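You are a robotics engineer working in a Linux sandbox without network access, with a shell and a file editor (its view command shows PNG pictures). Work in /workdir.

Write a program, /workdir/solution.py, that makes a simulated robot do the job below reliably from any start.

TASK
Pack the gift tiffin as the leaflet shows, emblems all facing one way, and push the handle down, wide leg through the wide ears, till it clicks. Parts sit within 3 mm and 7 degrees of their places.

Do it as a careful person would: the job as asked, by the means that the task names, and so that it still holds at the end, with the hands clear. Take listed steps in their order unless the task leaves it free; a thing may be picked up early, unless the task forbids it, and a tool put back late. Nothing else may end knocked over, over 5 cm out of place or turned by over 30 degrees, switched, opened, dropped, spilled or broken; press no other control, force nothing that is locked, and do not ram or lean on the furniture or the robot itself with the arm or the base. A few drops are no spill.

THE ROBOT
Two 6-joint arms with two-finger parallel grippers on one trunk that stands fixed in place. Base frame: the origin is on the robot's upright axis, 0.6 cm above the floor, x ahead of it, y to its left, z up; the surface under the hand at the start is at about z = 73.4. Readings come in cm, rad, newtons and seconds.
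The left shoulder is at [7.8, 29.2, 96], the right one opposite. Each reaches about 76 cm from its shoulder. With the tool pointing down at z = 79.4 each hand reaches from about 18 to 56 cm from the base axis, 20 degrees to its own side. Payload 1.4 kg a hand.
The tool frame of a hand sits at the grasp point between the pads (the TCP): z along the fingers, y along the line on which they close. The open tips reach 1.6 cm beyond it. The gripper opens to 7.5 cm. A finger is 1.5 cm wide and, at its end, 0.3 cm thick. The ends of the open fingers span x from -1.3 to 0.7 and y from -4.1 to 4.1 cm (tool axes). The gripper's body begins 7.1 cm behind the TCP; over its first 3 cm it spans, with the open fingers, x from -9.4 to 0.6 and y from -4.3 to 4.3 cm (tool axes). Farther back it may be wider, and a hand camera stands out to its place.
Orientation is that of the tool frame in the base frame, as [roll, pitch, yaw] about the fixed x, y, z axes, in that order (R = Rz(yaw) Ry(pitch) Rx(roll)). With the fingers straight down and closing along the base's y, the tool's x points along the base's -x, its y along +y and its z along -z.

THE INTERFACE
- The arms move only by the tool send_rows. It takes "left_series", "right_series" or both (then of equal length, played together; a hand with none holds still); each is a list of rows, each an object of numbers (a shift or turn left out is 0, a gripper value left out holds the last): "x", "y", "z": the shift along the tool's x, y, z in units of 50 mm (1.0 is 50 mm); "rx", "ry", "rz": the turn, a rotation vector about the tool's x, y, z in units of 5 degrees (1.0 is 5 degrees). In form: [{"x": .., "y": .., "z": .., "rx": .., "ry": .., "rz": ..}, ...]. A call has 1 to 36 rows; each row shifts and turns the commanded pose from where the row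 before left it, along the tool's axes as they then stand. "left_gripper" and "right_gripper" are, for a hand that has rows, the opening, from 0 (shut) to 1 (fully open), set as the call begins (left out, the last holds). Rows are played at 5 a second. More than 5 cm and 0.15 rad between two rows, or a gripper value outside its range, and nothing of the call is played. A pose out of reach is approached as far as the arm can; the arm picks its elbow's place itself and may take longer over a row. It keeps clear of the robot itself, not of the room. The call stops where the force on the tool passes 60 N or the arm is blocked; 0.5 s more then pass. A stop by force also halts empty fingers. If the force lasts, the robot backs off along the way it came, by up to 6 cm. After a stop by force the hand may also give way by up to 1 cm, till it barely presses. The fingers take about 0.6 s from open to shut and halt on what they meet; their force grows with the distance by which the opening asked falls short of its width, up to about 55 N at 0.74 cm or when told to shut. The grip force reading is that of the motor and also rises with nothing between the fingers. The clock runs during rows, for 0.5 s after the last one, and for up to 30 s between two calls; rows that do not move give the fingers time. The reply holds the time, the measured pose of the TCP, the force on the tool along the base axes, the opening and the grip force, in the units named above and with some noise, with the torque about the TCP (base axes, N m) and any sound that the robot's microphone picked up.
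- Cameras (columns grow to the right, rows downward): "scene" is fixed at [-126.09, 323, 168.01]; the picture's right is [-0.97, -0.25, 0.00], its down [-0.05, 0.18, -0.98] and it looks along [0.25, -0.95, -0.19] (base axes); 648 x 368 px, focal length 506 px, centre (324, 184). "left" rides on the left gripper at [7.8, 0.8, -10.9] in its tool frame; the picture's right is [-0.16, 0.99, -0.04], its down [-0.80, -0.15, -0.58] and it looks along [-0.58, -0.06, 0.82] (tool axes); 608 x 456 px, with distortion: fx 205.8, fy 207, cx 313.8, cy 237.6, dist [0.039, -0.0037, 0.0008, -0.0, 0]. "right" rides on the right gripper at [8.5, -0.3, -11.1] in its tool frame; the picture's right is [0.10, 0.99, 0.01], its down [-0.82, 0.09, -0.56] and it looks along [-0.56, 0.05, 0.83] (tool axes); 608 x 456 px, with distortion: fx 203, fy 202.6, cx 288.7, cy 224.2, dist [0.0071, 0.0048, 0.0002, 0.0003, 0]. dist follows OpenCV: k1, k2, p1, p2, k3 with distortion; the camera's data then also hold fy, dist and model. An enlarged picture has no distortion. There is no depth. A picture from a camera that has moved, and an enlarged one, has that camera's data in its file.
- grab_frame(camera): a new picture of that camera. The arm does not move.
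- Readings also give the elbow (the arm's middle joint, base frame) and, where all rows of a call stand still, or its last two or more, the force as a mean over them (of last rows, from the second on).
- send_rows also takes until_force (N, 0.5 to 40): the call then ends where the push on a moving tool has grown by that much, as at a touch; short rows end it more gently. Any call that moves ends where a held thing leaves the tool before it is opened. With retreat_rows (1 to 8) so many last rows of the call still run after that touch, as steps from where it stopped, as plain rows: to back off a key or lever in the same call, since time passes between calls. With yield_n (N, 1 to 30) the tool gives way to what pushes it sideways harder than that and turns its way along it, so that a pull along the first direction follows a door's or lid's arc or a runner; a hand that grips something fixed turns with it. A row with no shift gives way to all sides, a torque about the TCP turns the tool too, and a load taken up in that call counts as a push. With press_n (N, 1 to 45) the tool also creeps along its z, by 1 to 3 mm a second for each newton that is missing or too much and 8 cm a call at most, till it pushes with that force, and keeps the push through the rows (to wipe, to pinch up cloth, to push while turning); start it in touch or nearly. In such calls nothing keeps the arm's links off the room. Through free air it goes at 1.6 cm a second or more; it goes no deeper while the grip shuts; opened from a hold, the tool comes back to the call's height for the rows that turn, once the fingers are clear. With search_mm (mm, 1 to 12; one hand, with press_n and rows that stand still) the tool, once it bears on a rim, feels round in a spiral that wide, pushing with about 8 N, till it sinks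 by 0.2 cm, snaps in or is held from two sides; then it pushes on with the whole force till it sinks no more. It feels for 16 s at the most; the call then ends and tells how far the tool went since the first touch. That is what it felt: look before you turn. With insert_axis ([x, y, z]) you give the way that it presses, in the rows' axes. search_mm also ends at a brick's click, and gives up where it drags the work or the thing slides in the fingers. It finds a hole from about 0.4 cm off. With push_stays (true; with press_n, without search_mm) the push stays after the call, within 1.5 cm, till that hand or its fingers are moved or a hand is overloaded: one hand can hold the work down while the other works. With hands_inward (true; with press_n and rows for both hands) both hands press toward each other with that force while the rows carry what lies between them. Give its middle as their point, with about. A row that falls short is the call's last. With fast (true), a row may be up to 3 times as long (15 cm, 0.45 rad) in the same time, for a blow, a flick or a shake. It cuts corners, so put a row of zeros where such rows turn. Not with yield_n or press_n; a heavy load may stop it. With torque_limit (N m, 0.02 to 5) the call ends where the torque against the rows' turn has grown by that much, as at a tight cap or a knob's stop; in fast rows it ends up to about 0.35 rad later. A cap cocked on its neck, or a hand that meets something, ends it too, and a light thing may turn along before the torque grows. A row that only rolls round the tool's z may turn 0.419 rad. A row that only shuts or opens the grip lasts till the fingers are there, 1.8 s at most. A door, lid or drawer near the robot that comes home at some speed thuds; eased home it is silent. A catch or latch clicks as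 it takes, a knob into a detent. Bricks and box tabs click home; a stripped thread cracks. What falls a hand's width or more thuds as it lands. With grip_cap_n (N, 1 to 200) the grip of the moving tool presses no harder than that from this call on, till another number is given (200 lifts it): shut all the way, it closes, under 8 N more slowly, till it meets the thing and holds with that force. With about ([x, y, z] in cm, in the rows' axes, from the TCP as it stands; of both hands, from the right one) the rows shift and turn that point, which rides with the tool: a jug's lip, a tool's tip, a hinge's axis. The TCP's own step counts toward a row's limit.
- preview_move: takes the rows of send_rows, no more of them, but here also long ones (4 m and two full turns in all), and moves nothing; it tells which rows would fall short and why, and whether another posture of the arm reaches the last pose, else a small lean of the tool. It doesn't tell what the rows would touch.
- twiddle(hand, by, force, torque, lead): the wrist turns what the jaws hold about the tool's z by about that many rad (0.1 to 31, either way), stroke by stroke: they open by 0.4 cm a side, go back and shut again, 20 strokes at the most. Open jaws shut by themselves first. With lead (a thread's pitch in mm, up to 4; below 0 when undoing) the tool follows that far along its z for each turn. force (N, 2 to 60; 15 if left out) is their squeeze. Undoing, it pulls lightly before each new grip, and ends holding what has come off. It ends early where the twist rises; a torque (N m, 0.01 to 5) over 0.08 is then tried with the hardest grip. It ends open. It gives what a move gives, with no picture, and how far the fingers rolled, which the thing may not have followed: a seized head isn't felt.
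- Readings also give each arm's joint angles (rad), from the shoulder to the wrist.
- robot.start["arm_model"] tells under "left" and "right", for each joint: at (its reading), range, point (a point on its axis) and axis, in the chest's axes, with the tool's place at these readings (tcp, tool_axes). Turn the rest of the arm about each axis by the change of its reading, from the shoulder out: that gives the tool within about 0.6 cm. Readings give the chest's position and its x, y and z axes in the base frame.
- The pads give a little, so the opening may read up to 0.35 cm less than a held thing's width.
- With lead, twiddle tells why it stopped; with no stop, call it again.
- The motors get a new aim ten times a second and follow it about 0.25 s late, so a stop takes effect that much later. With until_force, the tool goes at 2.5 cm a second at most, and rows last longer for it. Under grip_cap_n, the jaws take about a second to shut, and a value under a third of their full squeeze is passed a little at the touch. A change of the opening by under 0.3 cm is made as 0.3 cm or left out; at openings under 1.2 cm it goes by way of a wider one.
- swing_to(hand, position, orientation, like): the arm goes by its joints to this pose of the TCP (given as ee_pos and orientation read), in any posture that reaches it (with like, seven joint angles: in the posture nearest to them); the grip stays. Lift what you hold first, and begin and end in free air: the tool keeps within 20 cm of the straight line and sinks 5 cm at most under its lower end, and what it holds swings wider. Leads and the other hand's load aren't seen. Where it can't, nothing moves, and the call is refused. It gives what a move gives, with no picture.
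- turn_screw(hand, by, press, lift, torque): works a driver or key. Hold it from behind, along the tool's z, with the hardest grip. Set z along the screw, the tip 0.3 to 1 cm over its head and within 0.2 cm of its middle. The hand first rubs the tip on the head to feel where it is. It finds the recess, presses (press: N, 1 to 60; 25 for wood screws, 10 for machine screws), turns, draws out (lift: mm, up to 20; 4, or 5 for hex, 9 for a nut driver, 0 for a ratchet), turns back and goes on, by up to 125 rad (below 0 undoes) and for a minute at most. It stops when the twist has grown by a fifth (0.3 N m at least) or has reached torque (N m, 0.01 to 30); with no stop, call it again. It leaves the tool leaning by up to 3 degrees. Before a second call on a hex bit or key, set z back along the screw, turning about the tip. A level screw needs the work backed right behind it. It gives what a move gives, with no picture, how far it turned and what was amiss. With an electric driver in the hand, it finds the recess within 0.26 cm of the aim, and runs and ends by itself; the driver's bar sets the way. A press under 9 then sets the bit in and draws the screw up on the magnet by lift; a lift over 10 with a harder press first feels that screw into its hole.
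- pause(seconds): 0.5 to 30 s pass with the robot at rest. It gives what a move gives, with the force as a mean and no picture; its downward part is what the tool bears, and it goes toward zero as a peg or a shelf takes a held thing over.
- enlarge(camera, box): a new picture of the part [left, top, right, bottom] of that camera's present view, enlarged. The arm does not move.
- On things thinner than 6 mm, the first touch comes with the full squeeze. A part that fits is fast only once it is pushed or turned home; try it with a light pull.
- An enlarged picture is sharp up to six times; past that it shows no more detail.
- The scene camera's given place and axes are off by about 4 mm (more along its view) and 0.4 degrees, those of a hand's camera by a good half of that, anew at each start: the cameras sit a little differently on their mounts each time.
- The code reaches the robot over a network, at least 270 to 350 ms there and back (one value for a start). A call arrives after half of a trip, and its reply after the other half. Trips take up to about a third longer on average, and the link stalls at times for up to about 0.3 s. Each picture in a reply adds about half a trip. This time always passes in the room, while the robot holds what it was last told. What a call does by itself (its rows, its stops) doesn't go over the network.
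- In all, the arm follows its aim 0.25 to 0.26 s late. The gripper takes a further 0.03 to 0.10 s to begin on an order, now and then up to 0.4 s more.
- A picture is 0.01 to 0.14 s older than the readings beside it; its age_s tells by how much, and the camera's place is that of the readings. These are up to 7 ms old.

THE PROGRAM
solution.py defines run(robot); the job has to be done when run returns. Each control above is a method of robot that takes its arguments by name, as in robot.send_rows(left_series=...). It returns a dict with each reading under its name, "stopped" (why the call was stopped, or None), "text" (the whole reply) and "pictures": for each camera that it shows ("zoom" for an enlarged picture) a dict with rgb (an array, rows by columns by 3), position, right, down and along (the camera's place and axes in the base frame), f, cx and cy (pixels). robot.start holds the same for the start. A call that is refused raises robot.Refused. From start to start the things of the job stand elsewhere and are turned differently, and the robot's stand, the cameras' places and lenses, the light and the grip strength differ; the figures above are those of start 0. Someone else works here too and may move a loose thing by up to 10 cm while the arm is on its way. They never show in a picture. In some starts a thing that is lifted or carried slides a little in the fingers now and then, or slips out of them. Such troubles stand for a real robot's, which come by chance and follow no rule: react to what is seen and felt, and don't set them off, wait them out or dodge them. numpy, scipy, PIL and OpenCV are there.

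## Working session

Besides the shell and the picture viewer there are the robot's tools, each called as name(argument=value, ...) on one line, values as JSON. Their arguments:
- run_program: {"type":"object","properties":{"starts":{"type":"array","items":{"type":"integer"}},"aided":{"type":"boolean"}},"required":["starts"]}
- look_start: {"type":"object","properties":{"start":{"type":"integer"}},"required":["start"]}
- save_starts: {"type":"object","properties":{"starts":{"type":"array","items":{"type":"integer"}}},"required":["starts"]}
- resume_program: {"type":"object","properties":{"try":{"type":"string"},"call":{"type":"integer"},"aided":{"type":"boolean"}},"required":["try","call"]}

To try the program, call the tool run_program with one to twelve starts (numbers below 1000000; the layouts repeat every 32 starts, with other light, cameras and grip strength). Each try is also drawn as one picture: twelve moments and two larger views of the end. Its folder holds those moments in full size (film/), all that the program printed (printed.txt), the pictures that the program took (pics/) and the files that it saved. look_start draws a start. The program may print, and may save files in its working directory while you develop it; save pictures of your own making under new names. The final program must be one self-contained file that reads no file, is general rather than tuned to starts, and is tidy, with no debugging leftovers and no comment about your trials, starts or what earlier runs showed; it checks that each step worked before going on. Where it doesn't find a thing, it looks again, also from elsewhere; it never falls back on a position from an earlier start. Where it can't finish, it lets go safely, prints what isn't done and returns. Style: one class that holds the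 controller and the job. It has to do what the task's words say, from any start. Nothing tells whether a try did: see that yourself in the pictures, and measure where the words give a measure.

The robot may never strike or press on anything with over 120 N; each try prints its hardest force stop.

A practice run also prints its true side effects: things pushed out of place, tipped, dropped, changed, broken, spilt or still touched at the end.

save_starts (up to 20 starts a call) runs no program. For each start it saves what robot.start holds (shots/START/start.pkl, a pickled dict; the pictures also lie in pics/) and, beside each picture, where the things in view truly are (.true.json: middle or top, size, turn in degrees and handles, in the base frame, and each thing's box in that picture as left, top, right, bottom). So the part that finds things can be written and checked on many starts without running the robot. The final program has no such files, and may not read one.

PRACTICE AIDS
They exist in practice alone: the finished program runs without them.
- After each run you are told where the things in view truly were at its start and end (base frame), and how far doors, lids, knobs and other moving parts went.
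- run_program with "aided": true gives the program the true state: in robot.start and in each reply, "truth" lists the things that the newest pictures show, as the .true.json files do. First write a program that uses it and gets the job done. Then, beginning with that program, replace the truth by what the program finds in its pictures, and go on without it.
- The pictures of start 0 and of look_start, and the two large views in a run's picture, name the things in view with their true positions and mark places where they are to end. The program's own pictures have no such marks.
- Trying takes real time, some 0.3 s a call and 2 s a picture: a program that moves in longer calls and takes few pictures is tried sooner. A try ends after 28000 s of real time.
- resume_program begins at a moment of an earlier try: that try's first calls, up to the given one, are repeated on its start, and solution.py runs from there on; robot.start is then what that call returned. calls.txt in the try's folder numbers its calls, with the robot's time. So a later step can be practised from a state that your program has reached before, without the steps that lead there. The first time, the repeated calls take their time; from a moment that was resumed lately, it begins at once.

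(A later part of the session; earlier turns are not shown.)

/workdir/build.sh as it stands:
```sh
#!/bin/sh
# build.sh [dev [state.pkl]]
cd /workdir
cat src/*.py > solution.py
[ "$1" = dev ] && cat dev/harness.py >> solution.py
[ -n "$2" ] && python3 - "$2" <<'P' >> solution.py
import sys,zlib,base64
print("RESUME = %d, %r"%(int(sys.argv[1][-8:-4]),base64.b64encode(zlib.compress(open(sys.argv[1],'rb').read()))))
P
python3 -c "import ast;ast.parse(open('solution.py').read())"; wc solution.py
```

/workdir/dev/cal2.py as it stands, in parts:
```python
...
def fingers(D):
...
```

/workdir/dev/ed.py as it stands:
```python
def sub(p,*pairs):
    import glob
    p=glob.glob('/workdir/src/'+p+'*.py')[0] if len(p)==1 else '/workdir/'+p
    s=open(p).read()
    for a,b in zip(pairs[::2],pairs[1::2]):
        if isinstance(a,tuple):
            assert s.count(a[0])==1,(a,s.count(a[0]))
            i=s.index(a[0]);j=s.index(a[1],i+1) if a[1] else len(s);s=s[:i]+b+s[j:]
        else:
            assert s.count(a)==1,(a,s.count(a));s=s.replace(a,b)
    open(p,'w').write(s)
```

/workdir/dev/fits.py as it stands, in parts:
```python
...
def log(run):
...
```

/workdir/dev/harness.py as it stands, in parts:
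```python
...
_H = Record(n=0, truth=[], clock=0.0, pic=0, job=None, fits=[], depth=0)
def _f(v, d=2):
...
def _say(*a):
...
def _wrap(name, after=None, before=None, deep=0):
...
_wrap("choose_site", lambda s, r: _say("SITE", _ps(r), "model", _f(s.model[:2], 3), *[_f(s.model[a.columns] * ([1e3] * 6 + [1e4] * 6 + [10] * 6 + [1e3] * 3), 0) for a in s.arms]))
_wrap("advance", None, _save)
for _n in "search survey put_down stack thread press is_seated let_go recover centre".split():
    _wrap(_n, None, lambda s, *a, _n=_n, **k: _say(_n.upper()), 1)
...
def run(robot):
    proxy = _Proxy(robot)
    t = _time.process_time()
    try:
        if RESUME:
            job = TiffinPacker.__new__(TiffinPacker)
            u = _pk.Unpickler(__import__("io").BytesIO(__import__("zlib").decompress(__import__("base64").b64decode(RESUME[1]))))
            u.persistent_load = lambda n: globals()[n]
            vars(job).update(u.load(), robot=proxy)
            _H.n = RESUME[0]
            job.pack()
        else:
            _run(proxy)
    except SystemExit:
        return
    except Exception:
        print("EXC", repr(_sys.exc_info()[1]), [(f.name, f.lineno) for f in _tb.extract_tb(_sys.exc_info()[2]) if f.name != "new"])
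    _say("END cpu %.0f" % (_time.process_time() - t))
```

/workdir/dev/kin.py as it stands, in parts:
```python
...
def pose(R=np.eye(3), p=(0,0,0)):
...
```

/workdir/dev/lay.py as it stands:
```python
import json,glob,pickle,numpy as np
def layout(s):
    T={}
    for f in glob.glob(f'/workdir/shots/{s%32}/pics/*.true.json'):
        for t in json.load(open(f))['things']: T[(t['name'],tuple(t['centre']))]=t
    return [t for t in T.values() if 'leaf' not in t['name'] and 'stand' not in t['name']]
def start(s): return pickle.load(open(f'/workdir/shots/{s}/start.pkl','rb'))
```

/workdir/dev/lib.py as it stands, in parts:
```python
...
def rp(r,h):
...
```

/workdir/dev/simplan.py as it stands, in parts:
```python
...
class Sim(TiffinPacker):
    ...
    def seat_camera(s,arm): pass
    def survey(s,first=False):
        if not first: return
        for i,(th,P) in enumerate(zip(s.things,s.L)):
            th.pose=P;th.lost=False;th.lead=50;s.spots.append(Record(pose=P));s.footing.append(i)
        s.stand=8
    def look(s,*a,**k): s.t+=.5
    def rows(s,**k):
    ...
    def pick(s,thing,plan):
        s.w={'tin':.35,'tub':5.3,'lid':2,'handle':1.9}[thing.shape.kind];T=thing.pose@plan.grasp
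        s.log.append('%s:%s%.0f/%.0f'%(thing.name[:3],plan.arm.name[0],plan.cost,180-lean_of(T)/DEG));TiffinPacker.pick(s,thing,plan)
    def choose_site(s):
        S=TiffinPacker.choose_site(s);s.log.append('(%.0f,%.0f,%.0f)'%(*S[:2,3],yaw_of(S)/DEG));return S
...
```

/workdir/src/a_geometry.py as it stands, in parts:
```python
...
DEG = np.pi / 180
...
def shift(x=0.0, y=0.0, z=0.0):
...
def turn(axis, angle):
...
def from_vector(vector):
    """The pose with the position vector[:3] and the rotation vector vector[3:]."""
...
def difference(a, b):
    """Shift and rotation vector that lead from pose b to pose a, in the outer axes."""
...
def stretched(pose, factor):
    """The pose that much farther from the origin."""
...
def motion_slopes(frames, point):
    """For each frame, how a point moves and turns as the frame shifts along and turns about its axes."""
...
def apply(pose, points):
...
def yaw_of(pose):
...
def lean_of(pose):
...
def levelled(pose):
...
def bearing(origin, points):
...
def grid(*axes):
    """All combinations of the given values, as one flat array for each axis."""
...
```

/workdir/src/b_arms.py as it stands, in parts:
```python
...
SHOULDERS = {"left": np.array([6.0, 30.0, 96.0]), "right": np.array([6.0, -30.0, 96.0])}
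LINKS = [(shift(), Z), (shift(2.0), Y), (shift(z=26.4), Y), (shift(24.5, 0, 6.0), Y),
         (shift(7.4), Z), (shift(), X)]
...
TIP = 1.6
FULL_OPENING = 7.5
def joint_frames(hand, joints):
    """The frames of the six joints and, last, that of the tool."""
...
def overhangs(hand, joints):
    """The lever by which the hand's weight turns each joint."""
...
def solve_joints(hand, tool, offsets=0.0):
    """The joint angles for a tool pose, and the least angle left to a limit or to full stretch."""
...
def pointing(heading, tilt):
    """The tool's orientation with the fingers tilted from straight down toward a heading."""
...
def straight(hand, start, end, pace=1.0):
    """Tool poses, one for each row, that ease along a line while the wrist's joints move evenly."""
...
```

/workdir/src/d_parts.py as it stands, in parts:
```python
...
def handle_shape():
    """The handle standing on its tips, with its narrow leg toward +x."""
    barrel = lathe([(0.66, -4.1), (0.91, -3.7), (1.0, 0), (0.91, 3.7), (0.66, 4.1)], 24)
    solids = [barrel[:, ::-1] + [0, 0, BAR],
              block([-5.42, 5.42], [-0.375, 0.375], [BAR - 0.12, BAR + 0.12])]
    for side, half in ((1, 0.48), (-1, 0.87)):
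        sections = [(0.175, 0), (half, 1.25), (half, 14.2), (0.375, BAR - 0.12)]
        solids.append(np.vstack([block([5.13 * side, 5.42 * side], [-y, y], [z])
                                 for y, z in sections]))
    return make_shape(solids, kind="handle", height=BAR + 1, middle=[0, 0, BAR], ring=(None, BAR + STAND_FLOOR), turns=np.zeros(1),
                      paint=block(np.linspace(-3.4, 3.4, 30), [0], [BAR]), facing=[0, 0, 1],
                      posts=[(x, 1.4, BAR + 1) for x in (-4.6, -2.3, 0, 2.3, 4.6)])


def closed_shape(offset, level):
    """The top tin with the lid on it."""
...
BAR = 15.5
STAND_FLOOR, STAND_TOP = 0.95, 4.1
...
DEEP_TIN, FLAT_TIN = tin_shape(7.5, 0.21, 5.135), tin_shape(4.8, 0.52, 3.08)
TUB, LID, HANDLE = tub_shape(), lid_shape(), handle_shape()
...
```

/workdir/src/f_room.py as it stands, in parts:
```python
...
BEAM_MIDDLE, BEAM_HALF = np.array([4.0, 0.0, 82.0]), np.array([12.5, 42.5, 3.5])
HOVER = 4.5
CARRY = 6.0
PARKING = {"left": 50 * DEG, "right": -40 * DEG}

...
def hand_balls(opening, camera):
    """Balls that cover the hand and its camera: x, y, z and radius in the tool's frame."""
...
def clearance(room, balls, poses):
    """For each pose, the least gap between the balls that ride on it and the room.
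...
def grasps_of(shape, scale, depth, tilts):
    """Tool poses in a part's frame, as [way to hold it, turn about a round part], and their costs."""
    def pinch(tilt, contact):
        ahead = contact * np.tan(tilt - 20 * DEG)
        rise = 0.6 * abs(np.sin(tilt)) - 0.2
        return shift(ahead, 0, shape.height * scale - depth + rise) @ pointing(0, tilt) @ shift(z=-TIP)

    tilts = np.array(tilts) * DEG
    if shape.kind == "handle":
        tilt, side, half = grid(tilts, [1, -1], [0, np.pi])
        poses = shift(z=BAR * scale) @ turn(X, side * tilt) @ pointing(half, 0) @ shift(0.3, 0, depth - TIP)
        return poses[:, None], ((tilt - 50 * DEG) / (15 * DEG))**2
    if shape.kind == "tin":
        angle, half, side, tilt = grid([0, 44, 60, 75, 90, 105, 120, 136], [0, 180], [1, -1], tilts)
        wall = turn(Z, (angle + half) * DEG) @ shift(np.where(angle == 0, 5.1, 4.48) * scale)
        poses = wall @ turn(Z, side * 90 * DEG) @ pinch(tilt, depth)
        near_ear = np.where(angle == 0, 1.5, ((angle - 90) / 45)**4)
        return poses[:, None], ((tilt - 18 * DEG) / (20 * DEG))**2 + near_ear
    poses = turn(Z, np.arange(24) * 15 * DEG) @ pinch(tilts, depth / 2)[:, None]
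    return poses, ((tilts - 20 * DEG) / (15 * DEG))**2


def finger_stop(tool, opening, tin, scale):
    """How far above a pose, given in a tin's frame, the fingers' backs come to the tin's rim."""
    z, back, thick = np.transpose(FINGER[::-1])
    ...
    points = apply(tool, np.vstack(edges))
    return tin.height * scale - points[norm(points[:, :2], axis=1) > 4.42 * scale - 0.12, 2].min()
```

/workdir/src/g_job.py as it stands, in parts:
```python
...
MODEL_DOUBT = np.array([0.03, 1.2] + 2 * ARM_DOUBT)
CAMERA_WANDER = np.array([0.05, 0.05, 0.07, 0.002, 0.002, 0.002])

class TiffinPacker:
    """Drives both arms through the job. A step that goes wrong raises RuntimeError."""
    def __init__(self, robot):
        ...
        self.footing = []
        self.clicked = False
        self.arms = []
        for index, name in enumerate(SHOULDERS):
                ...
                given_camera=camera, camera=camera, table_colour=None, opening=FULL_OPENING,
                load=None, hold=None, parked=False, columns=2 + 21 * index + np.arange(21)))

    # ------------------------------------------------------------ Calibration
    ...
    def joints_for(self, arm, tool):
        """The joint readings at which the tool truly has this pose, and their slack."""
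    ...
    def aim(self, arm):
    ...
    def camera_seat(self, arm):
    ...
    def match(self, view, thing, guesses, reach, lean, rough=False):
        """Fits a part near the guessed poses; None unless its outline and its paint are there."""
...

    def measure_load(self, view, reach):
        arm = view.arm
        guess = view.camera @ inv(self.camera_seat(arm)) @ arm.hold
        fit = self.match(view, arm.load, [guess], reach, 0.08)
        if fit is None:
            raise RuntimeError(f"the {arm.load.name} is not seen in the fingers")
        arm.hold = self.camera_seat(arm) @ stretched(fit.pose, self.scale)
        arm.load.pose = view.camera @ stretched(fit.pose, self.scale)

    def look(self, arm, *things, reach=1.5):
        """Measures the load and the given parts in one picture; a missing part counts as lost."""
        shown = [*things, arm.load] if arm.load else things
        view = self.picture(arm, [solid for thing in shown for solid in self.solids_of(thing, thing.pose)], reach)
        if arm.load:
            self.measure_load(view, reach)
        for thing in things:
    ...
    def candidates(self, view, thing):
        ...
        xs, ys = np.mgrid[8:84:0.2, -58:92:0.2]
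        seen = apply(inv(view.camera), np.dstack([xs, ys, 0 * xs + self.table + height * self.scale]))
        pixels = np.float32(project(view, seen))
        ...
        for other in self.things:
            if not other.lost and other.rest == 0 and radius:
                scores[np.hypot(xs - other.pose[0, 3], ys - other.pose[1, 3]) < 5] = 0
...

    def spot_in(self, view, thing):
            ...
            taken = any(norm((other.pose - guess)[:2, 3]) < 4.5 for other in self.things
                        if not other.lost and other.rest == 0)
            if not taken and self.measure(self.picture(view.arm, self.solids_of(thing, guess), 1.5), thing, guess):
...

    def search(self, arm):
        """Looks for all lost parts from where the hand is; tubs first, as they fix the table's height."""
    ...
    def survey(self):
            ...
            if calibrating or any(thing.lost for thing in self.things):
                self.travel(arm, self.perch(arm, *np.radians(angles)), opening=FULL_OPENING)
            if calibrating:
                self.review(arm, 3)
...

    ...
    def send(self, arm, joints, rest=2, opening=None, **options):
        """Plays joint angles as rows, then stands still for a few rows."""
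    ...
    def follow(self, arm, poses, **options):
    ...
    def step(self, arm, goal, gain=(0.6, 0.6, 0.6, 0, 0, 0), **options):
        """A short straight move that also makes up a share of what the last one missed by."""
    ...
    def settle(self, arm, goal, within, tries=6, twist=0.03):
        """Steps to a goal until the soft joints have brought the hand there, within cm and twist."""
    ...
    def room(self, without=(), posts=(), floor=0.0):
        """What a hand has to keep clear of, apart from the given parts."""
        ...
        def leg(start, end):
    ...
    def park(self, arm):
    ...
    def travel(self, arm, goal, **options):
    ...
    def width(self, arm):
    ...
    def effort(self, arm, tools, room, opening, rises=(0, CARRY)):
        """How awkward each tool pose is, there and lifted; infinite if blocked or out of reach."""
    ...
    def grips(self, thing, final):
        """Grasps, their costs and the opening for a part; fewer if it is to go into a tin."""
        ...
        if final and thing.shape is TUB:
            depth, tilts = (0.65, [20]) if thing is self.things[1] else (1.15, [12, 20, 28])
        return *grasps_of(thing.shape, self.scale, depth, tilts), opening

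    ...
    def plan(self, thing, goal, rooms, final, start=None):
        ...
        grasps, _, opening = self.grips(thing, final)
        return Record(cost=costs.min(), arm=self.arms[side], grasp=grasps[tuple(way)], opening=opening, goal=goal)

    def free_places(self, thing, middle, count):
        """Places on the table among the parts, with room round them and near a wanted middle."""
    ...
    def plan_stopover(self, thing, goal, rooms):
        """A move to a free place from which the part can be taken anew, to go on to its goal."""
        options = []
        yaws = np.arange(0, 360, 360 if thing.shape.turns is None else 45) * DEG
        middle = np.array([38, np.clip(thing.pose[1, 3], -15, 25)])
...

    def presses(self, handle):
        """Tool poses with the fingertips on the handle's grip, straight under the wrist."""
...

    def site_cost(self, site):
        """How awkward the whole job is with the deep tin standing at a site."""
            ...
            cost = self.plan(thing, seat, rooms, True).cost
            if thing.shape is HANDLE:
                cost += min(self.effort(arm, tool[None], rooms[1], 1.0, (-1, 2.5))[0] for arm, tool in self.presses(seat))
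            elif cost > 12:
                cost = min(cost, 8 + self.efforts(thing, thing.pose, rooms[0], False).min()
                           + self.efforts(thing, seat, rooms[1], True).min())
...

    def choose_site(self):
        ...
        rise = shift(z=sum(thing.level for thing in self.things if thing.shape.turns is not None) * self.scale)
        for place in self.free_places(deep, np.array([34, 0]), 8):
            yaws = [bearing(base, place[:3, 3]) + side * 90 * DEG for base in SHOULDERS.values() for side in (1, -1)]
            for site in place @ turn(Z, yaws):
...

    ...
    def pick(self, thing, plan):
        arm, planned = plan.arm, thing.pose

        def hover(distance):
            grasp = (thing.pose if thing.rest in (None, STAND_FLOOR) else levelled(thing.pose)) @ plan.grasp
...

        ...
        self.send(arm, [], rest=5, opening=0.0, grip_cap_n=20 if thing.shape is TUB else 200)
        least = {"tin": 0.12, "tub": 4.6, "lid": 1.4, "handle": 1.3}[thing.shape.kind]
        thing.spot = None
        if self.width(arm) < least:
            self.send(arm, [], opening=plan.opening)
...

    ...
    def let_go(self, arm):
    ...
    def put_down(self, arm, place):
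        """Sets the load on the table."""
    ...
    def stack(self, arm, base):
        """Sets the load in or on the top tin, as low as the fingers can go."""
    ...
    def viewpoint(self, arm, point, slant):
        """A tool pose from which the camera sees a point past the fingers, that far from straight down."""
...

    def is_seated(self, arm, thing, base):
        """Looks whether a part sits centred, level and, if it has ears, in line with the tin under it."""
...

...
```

```bash
cd /workdir/dev; cat > dbg.py <<'E'
from simplan import *
for n in (8,25,27):
    s=Sim(n);s.survey(True);h=s.things[-1];print(n,h.pose[:2,3],yaw_of(h.pose)/DEG,[(t.name[:3],*t.pose[:2,3].round().astype(int).tolist()) for t in s.things])
    print('free',[p[:2,3].tolist() for p in s.free_places(s.things[0],np.array([34,0]),8)])
    g,c,o=s.grips(h,True);room=s.room(s.things)
    for a in s.arms:
        for i in range(len(g)):
            T=shift(z=np.array([0,6]))@h.pose@g[i,0];q,sl=s.joints_for(a,T)
            if sl.min()>-.1:print(a.name,i,q[0],sl,clearance(room,hand_balls(o,a.camera),T))
E
python3 dbg.py
```

```text
8 [ 62.1 -15.8] -137.0 [('dee', 42, 6), ('fir', 59, -1), ('sec', 49, -5), ('yel', 38, 49), ('che', 38, -8), ('red', 35, 27), ('jam', 30, 5), ('lid', 51, 25), ('han', 62, -16)]
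free [[43.0, 7.0], [41.0, 3.0], [43.0, 11.0], [46.0, 9.0], [40.0, 13.0], [40.0, 9.0], [50.0, 9.0], [48.0, 6.0]]
left 8 [-0.72   1.131 -0.714  0.108 -0.086  1.621] [0.208 0.121] [ 9.674 15.674]
left 12 [-0.718  1.093 -0.477 -0.265 -0.096  1.606] [0.327 0.29 ] [ 9.657 15.657]
left 13 [-0.575  1.165 -0.624 -0.182 -0.23  -1.485] [0.253 0.21 ] [ 9.657 14.19 ]
25 [ 46.1 -12. ] -104.0 [('dee', 52, 20), ('fir', 35, 1), ('sec', 47, 7), ('yel', 60, 42), ('che', 53, 1), ('red', 36, 18), ('jam', 32, -7), ('lid', 47, 42), ('han', 46, -12)]
free [[53.0, 19.0], [56.0, 17.0], [53.0, 23.0], [56.0, 21.0], [50.0, 17.0], [51.0, 26.0], [56.0, 25.0], [50.0, 21.0]]
left 0 [-0.991  0.906 -0.566  0.678  0.452  0.954] [0.283 0.155] [10.009 16.009]
left 1 [-0.861  0.663 -0.131  0.439  0.381 -2.069] [-0.01 -0.01] [10.009 16.009]
left 4 [-1.02   0.816 -0.289  0.339  0.566  1.009] [0.421 0.344] [ 9.839 15.839]
left 5 [-0.889  0.607  0.084  0.118  0.478 -2.021] [0.038 0.038] [ 9.839 15.839]
left 8 [-1.044  0.785 -0.089 -0.004  0.67   1.095] [0.521 0.469] [ 9.744 15.744]
left 9 [-0.912  0.601  0.253 -0.22   0.566 -1.947] [0.112 0.112] [ 9.744 15.744]
left 12 [-1.063  0.807  0.053 -0.37   0.756  1.22 ] [0.592 0.561] [ 9.726 14.93 ]
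left 13 [-0.931  0.647  0.375 -0.582  0.638 -1.844] [0.215 0.215] [ 9.726 15.726]
right 1 [ 0.682  0.416  0.237  0.452 -0.54  -0.775] [0.684 0.606] [10.009 16.009]
right 5 [ 0.727  0.392  0.387  0.2   -0.685 -0.816] [0.759 0.693] [ 9.839 15.839]
right 8 [ 0.621  0.198  0.842 -0.313 -0.72   2.102] [-0.043 -0.043] [ 9.744 15.744]
right 9 [ 0.766  0.404  0.522 -0.099 -0.823 -0.898] [0.713 0.713] [ 9.744 15.744]
right 12 [ 0.654  0.296  0.955 -0.723 -0.826  1.977] [0.082 0.082] [ 9.726 14.93 ]
right 13 [ 0.795  0.465  0.637 -0.479 -0.945 -1.043] [0.591 0.591] [ 9.726 15.726]
27 [ 63.4 -29.2] -155.0 [('dee', 43, 11), ('fir', 33, -25), ('sec', 50, -36), ('yel', 68, 16), ('che', 65, -11), ('red', 50, 25), ('jam', 49, -27), ('lid', 45, -10), ('han', 63, -29)]
free [[41.0, 5.0], [42.0, 9.0], [45.0, 7.0], [48.0, 5.0], [48.0, 9.0], [45.0, 11.0], [44.0, 3.0], [51.0, 7.0]]
```

```bash
cd /workdir/dev; cat > stiff.py <<'E'
from lib import *
from fits import log
for run in sys.argv[1:]:
  D={'left':[],'right':[]}
  for i,(n,k,r) in enumerate(log(run)):
    if i==0: C={h:rp(r,h) for h in D}
    for h in D:
        if h+'_series' in k:
            for w in k[h+'_series']: C[h]=C[h]@from_vector(np.array([w.get(c,0) for c in('x','y','z','rx','ry','rz')])*([5]*3+[5*DEG]*3))
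            if r['stopped']: C[h]=rp(r,h)
            q=solve_joints(h,rp(r,h))[0];F=joint_frames(h,q);S=motion_slopes(F,F[-1][:3,3]);J=np.transpose([S[j][:,3+a] for j,(_,a) in enumerate(LINKS)])
            D[h].append([solve_joints(h,C[h])[0]-q,-J.T@np.r_[np.array(r[h+'_ft_force'])/100,r[h+'_torque']]])
  for h in D:
    A=np.array(D[h])
    if len(A)>5: print(run,h,len(A),'K',np.array([A[:,1,j].std()/A[:,0,j].std() for j in range(6)]).round(0),'r',np.array([np.corrcoef(A[:,0,j],A[:,1,j])[0,1] for j in range(6)]).round(2),'sd',(A[:,0].std(0)*1e3).round(1),'mean',(A[:,0].mean(0)*1e3).round(1))
E
python3 stiff.py 020_start{2,11,19,21,27,30}
```

```text
(no output)
```

```bash
cd /workdir/dev; sed -i 's/len(A)>5/len(A)>3/' stiff.py; python3 stiff.py 020_start{2,11,19,21,27,30}; ls -la ../runs/020_start2/log.pkl
```

```text
020_start2 left 5 K [110. 164. 309. 469.  23.  14.] r [ 0.97 -0.16 -0.33 -0.88 -0.27  0.54] sd [1.8 2.9 5.3 2.4 4.1 6.9] mean [-0.  -0.1 -0.3 -2.1 -0.2  0.4]
020_start11 left 5 K [253. 102. 372. 182.  48.  27.] r [ 0.41 -0.91  0.7  -0.97 -0.57  0.74] sd [1.2 4.8 4.8 6.5 4.5 5.1] mean [ 0.8  1.4 -1.5  0.3  0.1  1.3]
020_start19 left 5 K [111.  70. 201.  90.  16.  11.] r [ 0.65 -0.48  0.74 -0.74 -0.6   0.75] sd [ 2.   5.   6.5 10.4  5.2  7.3] mean [ 2.5  0.9 -3.9  1.9 -3.2  1.5]
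020_start21 left 5 K [404.  94. 391. 118.  42.   9.] r [ 0.32 -0.82  0.66 -0.9  -0.69  0.84] sd [0.6 4.7 3.4 7.  2.  6.8] mean [ 1.   1.6  0.6 -2.3 -5.4 -0.6]
020_start27 left 5 K [154.  47. 188.  94.  26.  17.] r [-0.26 -0.75  1.   -0.93 -0.69  0.49] sd [1.2 5.8 6.2 9.1 3.4 5.3] mean [ 0.6  0.3 -0.6 -0.2 -2.9 -2.3]
020_start30 left 5 K [219. 129. 497.  90.  39.   6.] r [ 0.5  -0.51  0.78 -0.9  -0.99 -0.34] sd [1.7 3.9 2.8 9.7 4.  4.9] mean [ 1.2  1.   0.7 -4.9 -4.8  4. ]
-rw-r--r-- 1 agent agent 28041273 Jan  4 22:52 ../runs/020_start2/log.pkl
```

```bash
cd /workdir/dev; python3 - <<'E'
from ed import sub
sub('d','ring=(None, BAR + STAND_FLOOR)','ring=(None, BAR)')
sub('f',
('''        tilt, side, half = grid(tilts''','''    if shape.kind == "tin":\n        angle'''),
'''        tilt, side, half, pitch = grid(tilts, [1, -1], [0, np.pi], np.radians([-12, 0, 12, 22, 30]))
        poses = (shift(z=BAR * scale) @ turn(X, side * tilt) @ pointing(half, pitch)
                 @ shift(0.3, 0, depth - TIP))
        return poses[:, None], ((tilt - 50 * DEG) / (15 * DEG))**2 + (pitch / (8 * DEG))**2
''',
'4.42 * scale - 0.12, 2].min()','4.42 * scale - 0.28, 2].min()',
'HOVER = 4.5\n','HOVER = 4.5\nWRIST_YIELD = np.array([0, 0, 0, 1e-3, 1e-3, 1e-3])\n')
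sub('g',
'self.table + height * self.scale]))','self.table + (thing.rest + height) * self.scale]))',
'        self.clicked = False\n','        self.site = None\n        self.clicked = False\n',
'''            if not other.lost and other.rest == 0 and radius:''','''            if not other.lost and other.rest == thing.rest:''',
'''                        if not other.lost and other.rest == 0)''','''                        if not other.lost and other.rest == thing.rest)''',
'opening=FULL_OPENING)\n            if calibrating','opening=None if arm.load else FULL_OPENING)\n            if calibrating',
('    def measure_load(','    def look('),'''    def measure_load(self, view, reach):
        """Measures how the load sits in the fingers; it may have swung about the line between them."""
        arm = view.arm
        tool = view.camera @ inv(self.camera_seat(arm))
        for swings in ([0], [0, 7, -7, 14, -14, 22, -22, 30, -30, 40, -40]):
            holds = shift(z=1) @ turn(Y, np.radians(swings)) @ shift(z=-1) @ arm.hold
            fit = self.match(view, arm.load, tool @ holds, max(reach, 1.5), 0.08)
            if fit and fit.support > 0.8:
                break
        if fit is None:
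            raise RuntimeError(f"the {arm.load.name} is not seen in the fingers")
        arm.hold = self.camera_seat(arm) @ stretched(fit.pose, self.scale)
        arm.load.pose = tool @ arm.hold

''',
'(0.65, [20]) if thing','(0.65, [14]) if thing',
('    def presses(','    def site_cost('),'''    def plan_press(self, handle, room):
        """The best arm and tool pose to push on the handle's grip, with the wrist nearly above it."""
        top = apply(handle, [0, 0, HANDLE.height * self.scale])[0]
        tilts = np.radians([10, 13, 16, 20, 24, 28])
        tools = np.array([shift(*top) @ pointing(bearing(SHOULDERS[arm.name], top), tilts) @ shift(z=-TIP)
                          for arm in self.arms])
        costs = np.array([self.effort(arm, poses, room, 1.0, (-1, 2)) for arm, poses in zip(self.arms, tools)])
        costs += ((tilts - tilts[0]) / (4 * DEG))**2
        side, way = np.unravel_index(costs.argmin(), costs.shape)
        return Record(cost=costs.min(), arm=self.arms[side], tool=tools[side, way])

''',
'''min(self.effort(arm, tool[None], rooms[1], 1.0, (-1, 2.5))[0] for arm, tool in self.presses(seat))''','self.plan_press(seat, rooms[1]).cost',
'np.array([34, 0]), 8)','np.array([34, 0]), 12)',
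'''            yaws = [bearing(base, place[:3, 3]) + side * 90 * DEG for base in SHOULDERS.values() for side in (1, -1)]''',
'''            yaws = [bearing(base, place[:3, 3]) + angle * DEG for base in SHOULDERS.values()
                    for angle in (90, -90, 60, -60, 120, -120)]''',
('    def is_seated(',None),'''    def seat_of(self, thing, base):
        return levelled(base.pose) @ shift(z=thing.level * self.scale)

    def is_seated(self, thing, base):
        """Whether a part sits centred, fully down and, if it has ears, in line with the tin under it."""
        miss = difference(thing.pose, self.seat_of(thing, base))
        if thing.shape is TUB:
            return norm(miss[:2]) < 0.2
        twist = np.cos(yaw_of(thing.pose) - yaw_of(base.pose)) if thing.shape.turns is not None else 1
        if thing.shape is HANDLE:
            return norm(miss[:2]) < 1 and miss[2] < 0.7 and twist > 0.98
        return norm(miss[:2]) < 0.3 and miss[2] + 4 * lean_of(thing.pose) < 0.35 and twist > np.cos(2.5 * DEG)

    def nudge(self, arm, tub, base):
        """Pushes a tub to the middle of its tin with the side of the shut fingers."""
        middle = apply(self.seat_of(tub, base), [0, 0, TUB.height * self.scale])[0]
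        off = norm((tub.pose - base.pose)[:2, 3])
        lean, depth = (26 if tub is self.things[1] else 10) * DEG, 0.7
        out = TUB.ring[0] * self.scale + 0.27 + (depth - 0.15) * np.tan(lean + 10 * DEG)
        frame = shift(*middle) @ turn(Z, bearing(middle, tub.pose[:3, 3])) @ shift(out, 0, -depth)
        ways = turn(Y, -lean) @ pointing(np.radians([90, -90]), 16 * DEG) @ shift(z=-TIP)
        room = self.room([other for other in self.things if other.packed] + [tub])
        costs = np.array([self.effort(hand, frame @ ways, room, 0.0) for hand in self.arms])
        if not np.isfinite(costs.min()):
            raise RuntimeError(f"no hand can push the {tub.name} to the middle")
        side, way = np.unravel_index(costs.argmin(), costs.shape)
        arm, goal, start = self.arms[side], frame @ ways[way], frame @ shift(off + 0.2) @ ways[way]
        rise = (frame @ turn(Y, -lean))[:3, 2]
        self.travel(arm, shift(*7 * rise) @ start, opening=0.0)
        for distance in (3.5, 1.3):
            self.settle(arm, shift(*distance * rise) @ start, 0.12, tries=4)
        self.step(arm, start)
        self.settle(arm, goal, 0.06, twist=1)
        base.spot = tub.spot = None
        self.step(arm, shift(*7 * rise) @ goal, 0)
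        return arm

    def centre(self, arm, tub, base):
        """Looks at a tub from above, and pushes it until it is in the middle of its tin."""
        for _ in range(4):
            top = apply(base.pose, [0, 0, base.shape.height * self.scale])[0]
            self.travel(arm, self.viewpoint(arm, top, 10 * DEG), opening=FULL_OPENING)
            self.look(arm, base, tub)
            if self.is_seated(tub, base):
                return
            arm = self.nudge(arm, tub, base)
        raise RuntimeError(f"the {tub.name} is off the middle of its tin")

    def bring(self, thing, goal, base=None):
        """Moves a part to its goal, or to a stopover from which it can be taken better."""
        packed = [other for other in self.things if other.packed]
        rooms = self.room([thing] + packed * self.is_on(thing, base)), self.room([thing] + packed)
        plan = self.plan(thing, goal, rooms, True)
        if not np.isfinite(plan.cost):
            plan = self.plan_stopover(thing, goal, rooms)
        self.pick(thing, plan)
        self.deliver(plan.arm, base)

    def deliver(self, arm, base):
        if not arm.plan.final or base is None:
            self.put_down(arm, arm.plan.goal)
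        elif arm.load.shape is HANDLE:
            self.thread(arm, base)
        else:
            self.stack(arm, base)

    def is_on(self, thing, base):
        return bool(base and norm((thing.pose - base.pose)[:2, 3]) < 4)

    # ------------------------------------------------------------ The handle

    def thread(self, arm, base):
        """Feeds the handle's legs down through the ears, into the deep tin's sockets."""
        handle = arm.load

        def goal():
            return self.seat_of(handle, base) @ inv(arm.hold)

        mouth = (FLAT_TIN.height - 0.525 - handle.level) * self.scale
        self.travel(arm, shift(z=mouth + 3.2) @ goal())
        self.look(arm, base)
        self.settle(arm, shift(z=mouth + 1.3) @ goal(), 0.15, twist=0.01)
        self.look(arm, base, reach=0.6)
        self.settle(arm, shift(z=mouth + 0.4) @ goal(), 0.08, tries=7, twist=0.012)
        for height in [mouth - 0.3, *np.linspace(mouth - 1, 0, 10), -0.2]:
            self.step(arm, shift(z=height) @ goal(), (0.4, 0.4, 0.6, 0, 0, 0))
        self.let_go(arm)
        self.step(arm, self.aim(arm) @ shift(z=-5), 0)
        self.look(arm, handle)

    def press(self, handle):
        """Pushes the handle straight down, a few newtons more at a time, until it clicks."""
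        plan = self.plan_press(handle.pose, self.room([handle]))
        arm = plan.arm
        self.travel(arm, shift(z=2) @ plan.tool, opening=4.0)
        self.look(arm, handle)
        top = apply(handle.pose, [0, 0, HANDLE.height * self.scale])[0]
        tool = shift(*top - apply(plan.tool, [0, 0, TIP])[0]) @ plan.tool
        self.send(arm, [], rest=4, opening=0.5)
        self.settle(arm, shift(z=0.4) @ tool, 0.08)
        lead = arm.lead
        for depth in np.arange(0.3, 4.6, 0.3):
            force = self.reading[arm.name + "_ft_force"][2]
            if self.clicked or force > 45:
                break
            arm.lead = lead + WRIST_YIELD * overhangs(arm.name, arm.wanted) * max(force - 4, 0)
            self.follow(arm, straight(arm.name, self.aim(arm), shift(z=-depth) @ tool))
        arm.lead = lead
        self.step(arm, shift(z=2) @ tool, 0)
        if not self.clicked:
            raise RuntimeError("the handle did not click")

    # ------------------------------------------------------------ The whole job

    def advance(self):
        """Does the next thing that there is to do."""
        self.survey()
        thing = next(thing for thing in self.things if not thing.packed)
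        base = next((tin for tin in self.things[::-1] if tin.packed and tin.shape.kind == "tin"), None)
        if self.busy.load:
            self.deliver(self.busy, base)
        elif base is None:
            if self.site is None:
                self.site = self.choose_site()
            thing.packed = norm(difference(thing.pose, self.site) * [1, 1, 0, 0, 0, 8]) < 1.5
            if not thing.packed:
                self.bring(thing, self.site)
        elif self.is_on(thing, base) and thing.shape is TUB:
            self.centre(self.busy, thing, base)
            thing.packed = True
        elif not self.is_seated(thing, base):
            self.bring(thing, self.seat_of(thing, base), base)
        else:
            if thing.shape is HANDLE:
                self.press(thing)
            elif thing.shape is LID:
                base.shape = closed_shape((inv(base.pose) @ thing.pose)[:2, 3] / self.scale, thing.level)
            thing.packed, thing.rest = True, base.rest + thing.level

    def recover(self):
        """After trouble: notes whether the load is gone, backs off and looks for what is lost."""
        arm = self.busy
        if arm.load:
            self.send(arm, [], rest=4)
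            if self.width(arm) < LEAST_WIDTH[arm.load.shape.kind]:
                arm.load.lost, arm.load = True, None
        for thing in self.things:
            if thing.lost and thing.rest is None:
                thing.rest = STAND_FLOOR if thing.shape is HANDLE else 0.0
        if any(thing.lost for thing in self.things):
            self.search(arm)

    def pack(self):
        for arm in self.arms:
            if arm.table_colour is None:
                self.seat_camera(arm)
        troubled = False
        for _ in range(45):
            try:
                if troubled:
                    troubled = False
                    self.recover()
                if all(thing.packed for thing in self.things):
                    break
                self.advance()
            except (RuntimeError, self.robot.Refused) as trouble:
                print("Trouble:", trouble)
                troubled = True
        for arm in self.arms:
            self.park(arm)
        left = [thing.name for thing in self.things if not thing.packed]
        print("Not done: " + ", ".join(left) if left else "The tiffin is packed.")


def run(robot):
    TiffinPacker(robot).pack()
''',
'''        least = {"tin": 0.12, "tub": 4.6, "lid": 1.4, "handle": 1.3}[thing.shape.kind]\n''','',
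'< least:','< LEAST_WIDTH[thing.shape.kind]:',
'CAMERA_WANDER = ','LEAST_WIDTH = {"tin": 0.12, "tub": 4.6, "lid": 1.4, "handle": 1.3}\nCAMERA_WANDER = ',
'opening=opening, goal=goal)','opening=opening, goal=goal, final=final)',
'        arm, planned = plan.arm, thing.pose\n','        arm, planned = plan.arm, thing.pose\n        self.busy, arm.plan = arm, plan\n',
'load=None, hold=None, parked=False, columns=2 + 21 * index + np.arange(21)))\n','load=None, hold=None, plan=None, parked=False, columns=2 + 21 * index + np.arange(21)))\n        self.busy = self.arms[0]\n',
'''        options = []
        yaws''','''        if thing.shape is HANDLE:
            raise RuntimeError("no hand can bring the handle to the tiffin")
        options = []
        yaws''')
sub('dev/simplan.py','''    def survey(s,first=False):
        if not first: return
''','''    def recover(s): raise ValueError
    def survey(s,first=False):
        if s.surveyed: return
        s.surveyed=True
''',"        except Exception:","        except ValueError:e='!!'\n        except Exception:",
"    def choose_site(s):","""    def press(s,h):
        p=s.plan_press(h.pose,s.room([h]));s.log.append('P%s%.0f'%(p.arm.name[0],180-lean_of(p.tool)/DEG));TiffinPacker.press(s,h)
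    def choose_site(s):""","180-lean_of(T)/DEG));","180-lean_of(T)/DEG)+('p%.0f'%(np.arcsin(plan.grasp[0,2])/DEG) if thing.shape is HANDLE else ''));")
sub('dev/harness.py','"search survey put_down stack thread press is_seated let_go recover centre"','"search put_down stack thread press let_go recover centre nudge"',
'_wrap("advance"','''_wrap("is_seated", lambda s, r, thing, base: s.is_on(thing, base) and _say("SEATED" if r else "UNSEATED", thing.name, _f(difference(thing.pose, s.seat_of(thing, base))[:3]), "yaw %.1f lean %.1f" % ((yaw_of(thing.pose) - yaw_of(base.pose)) / DEG, lean_of(thing.pose) / DEG)))
_wrap("follow", lambda s, r, arm, *a, **k: _sys._getframe(2).f_code.co_name == "press" and _say("push", _f(s.miss(arm, s.aim(arm)) / [1, 1, 1, DEG, DEG, DEG]), _f(s.reading[arm.name + "_ft_force"], 0)))


def _count(s):
    _H.troubles = getattr(_H, "troubles", 0) + 1
    if _H.troubles > MAX_TROUBLES:
        raise SystemExit


MAX_TROUBLES = 5
_wrap("recover", None, _count)
_wrap("advance"''')
E
export OMP_NUM_THREADS=1 OPENBLAS_NUM_THREADS=1; time python3 simplan.py "range(32)" 2>&1 | sed -E 's/ (fir|sec|yel|che|red|jam|lid):[lr][1-3]\/[12][048]//g' | cut -c1-200
```

```text
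0 469s 14c (42,13,-40) dee:l1/20 yel:l4/20 han:r3/60p-0 Pl10 
1 258s 14c (34,11,-94) dee:l1/20 jam:l7/38 !!Trouble: the left hand finds no clear way
2 495s 14c (35,4,-132) dee:l2/10 han:l2/50p0 Pl10 
3 458s 12c (38,11,-8) dee:l2/20 red:l4/20 han:r2/50p0 Pl10 
4 432s 11c (37,39,-24) dee:l2/20 han:l3/60p0 Pl10 
5 504s 16c (34,16,-61) dee:l2/20 fir:r5/20 han:l3/60p0 Pl10 
6 512s 15c (37,-6,-82) dee:l2/20 jam:r5/30 han:r3/40p-0 Pr10 
7 516s 18c (26,5,-60) dee:r2/20 sec:l9/51 lid:l5/10 han:r2/50p-0 Pl10 
8 476s 15c (43,11,-147) dee:l2/20 fir:r6/30 han:l4/70p-0 Pl10 
9 495s 13c (47,18,-41) dee:l2/20 sec:r5/20 han:r4/60p0 Pl13 
10 557s 13c (38,22,-32) dee:l3/10 fir:r4/20 jam:r4/20 han:r4/60p-0 Pl10 
11 507s 14c (35,-10,6) dee:l2/20 red:l4/32 jam:r6/38 han:r4/50p0 Pr10 
12 498s 15c (34,-4,9) dee:l3/20 han:r2/50p0 Pr10 
13 421s 14c (40,36,-27) dee:l1/20 han:l2/50p0 Pl10 
14 514s 15c (29,6,-166) dee:l2/10 fir:l6/0 han:l2/50p-0 Pl10 
15 463s 13c (43,40,-105) dee:l2/20 che:l6/30 han:l3/50p-0 Pl10 
16 394s 12c (44,27,-34) dee:l1/20 sec:l6/38 han:l3/50p0 !!Trouble: the left hand finds no clear way
17 470s 17c (28,5,-62) dee:l2/10 han:r2/50p-0 Pl10 
18 491s 12c (39,-6,-54) dee:l4/44 red:l3/32 jam:r3/12 lid:l2/30 han:r2/50p-0 Pr10 
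19 500s 14c (37,2,18) dee:r2/20 lid:l2/30 han:r3/60p0 Pl10 
20 425s 11c (35,-10,-76) lid:l2/30 han:r2/50p-0 Pr10 
21 467s 14c (37,7,-10) dee:r2/20 han:r3/50p0 Pl10 
22 427s 13c (34,14,-90) dee:l2/20 han:l2/50p0 Pl10 
23 514s 15c (35,-7,-52) dee:l2/20 fir:l6/38 han:r2/50p-0 Pr10 
24 450s 12c (30,25,-54) dee:l5/32 han:r3/60p-0 Pl10 
25 337s 10c (42,30,-90) dee:l2/20 !!Trouble: the left hand finds no clear way
26 433s 11c (40,27,-95) dee:l2/20 han:l5/51p12 Pl10 
27 507s 12c (41,5,-96) dee:l2/20 yel:l4/44 che:r6/38 lid:r2/30 han:r5/61p-12 Pl10 
28 455s 14c (30,9,-62) dee:l1/20 han:r2/50p-0 Pl10 
29 434s 10c (29,50,-46) dee:l2/20 han:l3/60p0 Pl10 
30 460s 14c (36,13,-65) dee:l1/20 red:l4/20 han:r2/50p-0 Pl10 
31 394s 12c (42,20,-137) han:l2/50p-0 Pl10 
real	3m45.205s
user	7m16.602s
sys	0m0.876s
```

```bash
cd /workdir/dev; cat > dbg.py <<'E'
from simplan import *
import io,contextlib
class S2(Sim):
    def route(s,arm,goal):
        try:return Sim.route(s,arm,goal)
        except RuntimeError:
            tb=sys.exc_info()[2].tb_next.tb_frame.f_locals
            print(s.n,[f.name for f in traceback.extract_stack()][-5:-2],arm.load and arm.load.name,'ends',tb['ends'][:,:3,3].round(1).tolist(),'gaps',tb['gaps'],'\n',s.joints_for(arm,tb['ends']),'corners',[len(tb['corners'](e)) for e in tb['ends']])
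            from collections import Counter
            C=Counter()
            for a in tb['corners'](tb['ends'][0]):
                for b in tb['corners'](goal):
                    P=straight(arm.name,a,b);q,sl=s.joints_for(arm,P);C[(sl.min()>.04,round(float(clearance(tb['room'],tb['balls'],P).min())))]+=1
            print(C);raise
for n in eval(sys.argv[1]):
    try:S2(n).pack()
    except ValueError:pass
E
python3 dbg.py 1,16,25
```

```text
1 ['bring', 'pick', 'pick'] None ends [[30.1, 13.0, 96.4], [60.1, -1.5, 83.8]] gaps [4.164 0.954] 
 (array([[-0.667,  0.096,  0.196,  1.305,  0.348, -1.647],
       [-0.502,  1.173, -0.904,  0.651, -0.141,  0.183]]), array([0.231, 0.113])) corners [6, 1]
Counter({(np.True_, -1): 6})
Trouble: the left hand finds no clear way
16 ['bring', 'deliver', 'thread'] handle ends [[47.8, 4.2, 96.3], [43.5, 26.8, 108.3]] gaps [2.763 2.102] 
 (array([[-0.828,  0.888, -0.71 ,  1.179,  0.853,  0.282],
       [-0.445,  0.388, -0.38 ,  1.395,  0.861,  0.22 ]]), array([0.21 , 0.141])) corners [11, 1]
Counter({(np.True_, 1): 5, (np.True_, 0): 4, (np.True_, -1): 1, (np.True_, 2): 1})
Trouble: the left hand finds no clear way
25 ['bring', 'deliver', 'stack'] lid ends [[46.6, 41.4, 83.1], [41.6, 30.0, 97.2]] gaps [1.963 4.   ] 
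 (array([[ 0.274,  0.687, -0.089,  0.798,  0.004, -0.022],
       [-0.003,  0.331, -0.117,  1.183, -0.015,  0.083]]), array([0.521, 0.353])) corners [3, 9]
Counter({(np.True_, -1): 8, (np.True_, -2): 8, (np.True_, 1): 4, (np.True_, 0): 4, (np.True_, 2): 2, (np.True_, -3): 1})
Trouble: the left hand finds no clear way
```

```bash
cd /workdir/dev; python3 - <<'E'
from ed import sub
sub('g',('        def leg(start, end):','        raise RuntimeError(f"the {arm.name} hand finds no clear way")'),
'''        def is_clear(start, end, margin):
            poses = straight(arm.name, start, end)
            away = norm(poses[:, None, :3, 3] - ends[:, :3, 3], axis=2)
            wanted = (gaps - 0.3 + 0.15 * away).min(axis=1).clip(None, margin)
            return (self.joints_for(arm, poses)[1].min() > slack - 0.01
                    and (clearance(room, balls, poses) > wanted).all())

        def corners(end, sidesteps, margin):
            steps = np.transpose(grid([8, 0, -5, -12, -24], sidesteps, [0, 2, 4, 8, 13, 19, 25]))
            steps = apply(turn(Z, bearing(SHOULDERS[arm.name], end[:3, 3])), steps)
            return [corner for corner in shift(*steps.T) @ end if is_clear(end, corner, margin)]

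        def length(way):
            sides = norm(np.diff(np.array(way)[:, :3, 3], axis=0), axis=1)
            return sides.sum() + 2 * (sides > 0.1).sum()

        for sidesteps, margin in (([0], 2.0), ([0, 7, -7, 16, -16], 2.0), ([0, 4, -4, 11, -11], 1.0)):
            ways = itertools.product(ends[:1], *[corners(end, sidesteps, margin) for end in ends], [goal])
            for way in sorted(ways, key=length)[:1500]:
                if is_clear(*way[1:3], margin):
                    return np.concatenate([straight(arm.name, *pair) for pair in zip(way, way[1:])])
''','by two corners, above or inward of its ends','by two corners, one near either end')
E
python3 dbg.py 1,16,25; cd ..; ./build.sh dev
```

```text
The tiffin is packed.
The tiffin is packed.
The tiffin is packed.
 1646 10097 84482 solution.py
```

run_program(starts=[0,2,11,27], aided=true)

```text
start 0: the program ran to its end; ended at 953 s after 419 calls; force stops 0; side effects: none; picture: runs/021_start0/film.png
truly, at the start (base frame, cm): deep tiffin tin middle [44.9, 11.5, 77.2], turned -83.0 degrees; choco cookie tub middle [45.3, -6.3, 75.0], turned -150.0 degrees; choco cookie tub middle [48.6, -25.1, 75.0], turned -126.0 degrees; yellow tiffin tin middle [52.6, 61.6, 75.8], turned 147.0 degrees; cheese cookie tub middle [62.3, 20.3, 75.0], turned -90.0 degrees; red tiffin tin middle [37.1, 44.8, 75.8], turned 34.0 degrees; jam cookie tub middle [38.2, 28.2, 75.0], turned -88.0 degrees; tiffin lid middle [53.4, 41.3, 74.9], turned -103.0 degrees; tiffin handle middle [66.5, -5.1, 82.6], turned -94.0 degrees
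truly, at the end (base frame, cm): deep tiffin tin middle [41.4, 9.8, 77.2], turned -36.0 degrees; choco cookie tub middle [41.3, 9.3, 75.4], turned -132.0 degrees; choco cookie tub middle [41.4, 9.6, 78.5], turned -78.0 degrees; yellow tiffin tin middle [41.3, 9.8, 82.7], turned -36.0 degrees; cheese cookie tub middle [41.2, 9.6, 82.6], turned -113.0 degrees; red tiffin tin middle [41.2, 9.7, 86.9], turned -36.0 degrees; jam cookie tub middle [41.2, 9.7, 86.8], turned -111.0 degrees; tiffin lid middle [41.2, 9.6, 90.2], turned -146.0 degrees; tiffin handle middle [41.4, 9.8, 87.0], turned -36.0 degrees
FOUND dee[43 11]-83/57 fir[43 -7] sec[46 -25] yel[51 61]147/40 che[60 20] red[36 44]34/68 jam[36 28] lid[52 41] han[65 -5]-94/75 calls 35 mf 99/22
Trouble: the cheese tub is off the middle of its tin
The tiffin is packed.

start 2: the program ran to its end; ended at 622 s after 289 calls; force stops 0; side effects: none; picture: runs/021_start2/film.png
truly, at the start (base frame, cm): deep tiffin tin middle [29.3, 27.6, 77.3], turned -121.0 degrees; choco cookie tub middle [39.6, -18.9, 75.1], turned -100.0 degrees; choco cookie tub middle [56.3, 28.9, 75.1], turned -154.0 degrees; yellow tiffin tin middle [26.6, 45.5, 76.0], turned 82.0 degrees; cheese cookie tub middle [41.3, -4.5, 75.1], turned 63.0 degrees; red tiffin tin middle [27.9, 70.4, 76.0], turned -94.0 degrees; jam cookie tub middle [40.0, 14.0, 75.1], turned 64.0 degrees; tiffin lid middle [42.3, 45.1, 75.1], turned 115.0 degrees; tiffin handle middle [56.0, 12.4, 82.7], turned -84.0 degrees; handle stand middle [56.3, 12.4, 75.6], turned -84.0 degrees
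truly, at the end (base frame, cm): deep tiffin tin middle [37.2, 30.4, 77.3], turned -88.0 degrees; choco cookie tub middle [37.3, 30.5, 78.7], turned -33.0 degrees; choco cookie tub middle [37.3, 30.4, 75.6], turned -156.0 degrees; yellow tiffin tin middle [37.4, 30.4, 82.9], turned -87.0 degrees; cheese cookie tub middle [37.3, 30.5, 82.8], turned 116.0 degrees; red tiffin tin middle [37.5, 30.4, 87.1], turned -86.0 degrees; jam cookie tub middle [37.5, 30.4, 87.0], turned 88.0 degrees; tiffin lid middle [37.5, 30.4, 90.4], turned 87.0 degrees; tiffin handle middle [37.2, 30.4, 87.1], turned -86.0 degrees; leaflet middle [61.4, 65.4, 86.9], turned -85.0 degrees
FOUND dee[29 28]-121/42 fir[55 29] sec[39 -18] yel[26 46]82/58 che[41 -4] red[28 70]-94/50 jam[39 14] lid[42 45] han[56 13]-84/52 calls 39 mf 31/20
The tiffin is packed.

start 11: the program ran to its end; ended at 827 s after 368 calls; force stops 0; side effects: none; picture: runs/021_start11/film.png
truly, at the start (base frame, cm): deep tiffin tin middle [57.2, 21.0, 76.8], turned 67.0 degrees; choco cookie tub middle [43.3, -3.9, 74.6], turned -134.0 degrees; choco cookie tub middle [42.7, -18.0, 74.6], turned 75.0 degrees; yellow tiffin tin middle [39.6, 8.8, 75.5], turned 88.0 degrees; cheese cookie tub middle [31.3, -22.2, 74.6], turned -151.0 degrees; red tiffin tin middle [61.5, 38.9, 75.5], turned 172.0 degrees; jam cookie tub middle [62.7, -7.3, 74.6], turned 97.0 degrees; tiffin lid middle [51.2, 52.4, 74.6], turned -87.0 degrees; tiffin handle middle [54.1, -20.4, 82.1], turned -105.0 degrees; handle stand middle [54.3, -20.5, 75.1], turned -105.0 degrees
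truly, at the end (base frame, cm): deep tiffin tin middle [34.1, -10.7, 76.8], turned 5.0 degrees; choco cookie tub middle [34.3, -10.8, 75.1], turned -140.0 degrees; choco cookie tub middle [34.0, -10.9, 78.1], turned 111.0 degrees; yellow tiffin tin middle [34.2, -10.8, 82.3], turned 6.0 degrees; red tiffin tin middle [34.1, -10.9, 86.4], turned 7.0 degrees; jam cookie tub middle [34.2, -10.9, 86.3], turned 96.0 degrees; tiffin lid middle [34.1, -10.9, 89.7], turned -169.0 degrees; tiffin handle middle [34.1, -10.7, 86.4], turned 7.0 degrees
FOUND dee[56 22]68/47 fir[42 -3] sec[42 -18] yel[38 9]89/68 che[30 -22] red[60 40]172/44 jam[61 -7] lid[50 53] han[54 -20]-104/120 calls 33 mf 61/19
Trouble: a pose is out of the left hand's reach
Trouble: the jam tub stands otherwise than planned for
The tiffin is packed.

start 27: the program ran to its end; ended at 827 s after 352 calls; force stops 0; side effects: tiffin handle is still touched; picture: runs/021_start27/film.png
truly, at the start (base frame, cm): deep tiffin tin middle [42.6, 11.4, 77.4], turned 175.0 degrees; choco cookie tub middle [32.9, -25.2, 75.3], turned -24.0 degrees; choco cookie tub middle [50.0, -36.4, 75.3], turned -136.0 degrees; yellow tiffin tin middle [68.3, 15.5, 76.1], turned -7.0 degrees; cheese cookie tub middle [64.8, -11.2, 75.3], turned -130.0 degrees; red tiffin tin middle [49.8, 25.1, 76.1], turned 3.0 degrees; jam cookie tub middle [48.9, -27.1, 75.3], turned -79.0 degrees; tiffin lid middle [45.4, -9.5, 75.2], turned -103.0 degrees; tiffin handle middle [63.4, -29.2, 82.8], turned -155.0 degrees; handle stand middle [63.5, -29.4, 75.7], turned -155.0 degrees
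truly, at the end (base frame, cm): deep tiffin tin middle [39.8, 1.9, 77.4], turned -103.0 degrees; choco cookie tub middle [39.7, 2.0, 75.7], turned -19.0 degrees; choco cookie tub middle [39.9, 1.8, 78.8], turned -105.0 degrees; yellow tiffin tin middle [39.7, 1.8, 82.9], turned -103.0 degrees; cheese cookie tub middle [39.7, 1.9, 82.8], turned -96.0 degrees; red tiffin tin middle [39.7, 1.7, 87.1], turned -103.0 degrees; jam cookie tub middle [39.6, 1.7, 87.0], turned -48.0 degrees; tiffin lid middle [39.7, 1.7, 90.4], turned -93.0 degrees; tiffin handle middle [39.4, 1.9, 98.4], turned -102.0 degrees
FOUND dee[41 11]174/53 fir[31 -26] sec[48 -37] yel[67 15]-7/7 che[63 -12] red[48 24]3/59 jam[47 -28] lid[44 -10] han[62 -30]-155/88 calls 33 mf 59/19
Trouble: a pose is out of the right hand's reach
Trouble: the first choco tub is off the middle of its tin
Trouble: a pose is out of the right hand's reach
EXC AttributeError("'types.SimpleNamespace' object has no attribute 'tints'") [('run', 1641), ('run', 1463), ('pack', 1452), ('advance', 1419), ('bring', 1344), ('deliver', 1350), ('thread', 1370), ('look', 859), ('measure', 836), ('record', 733)]
```

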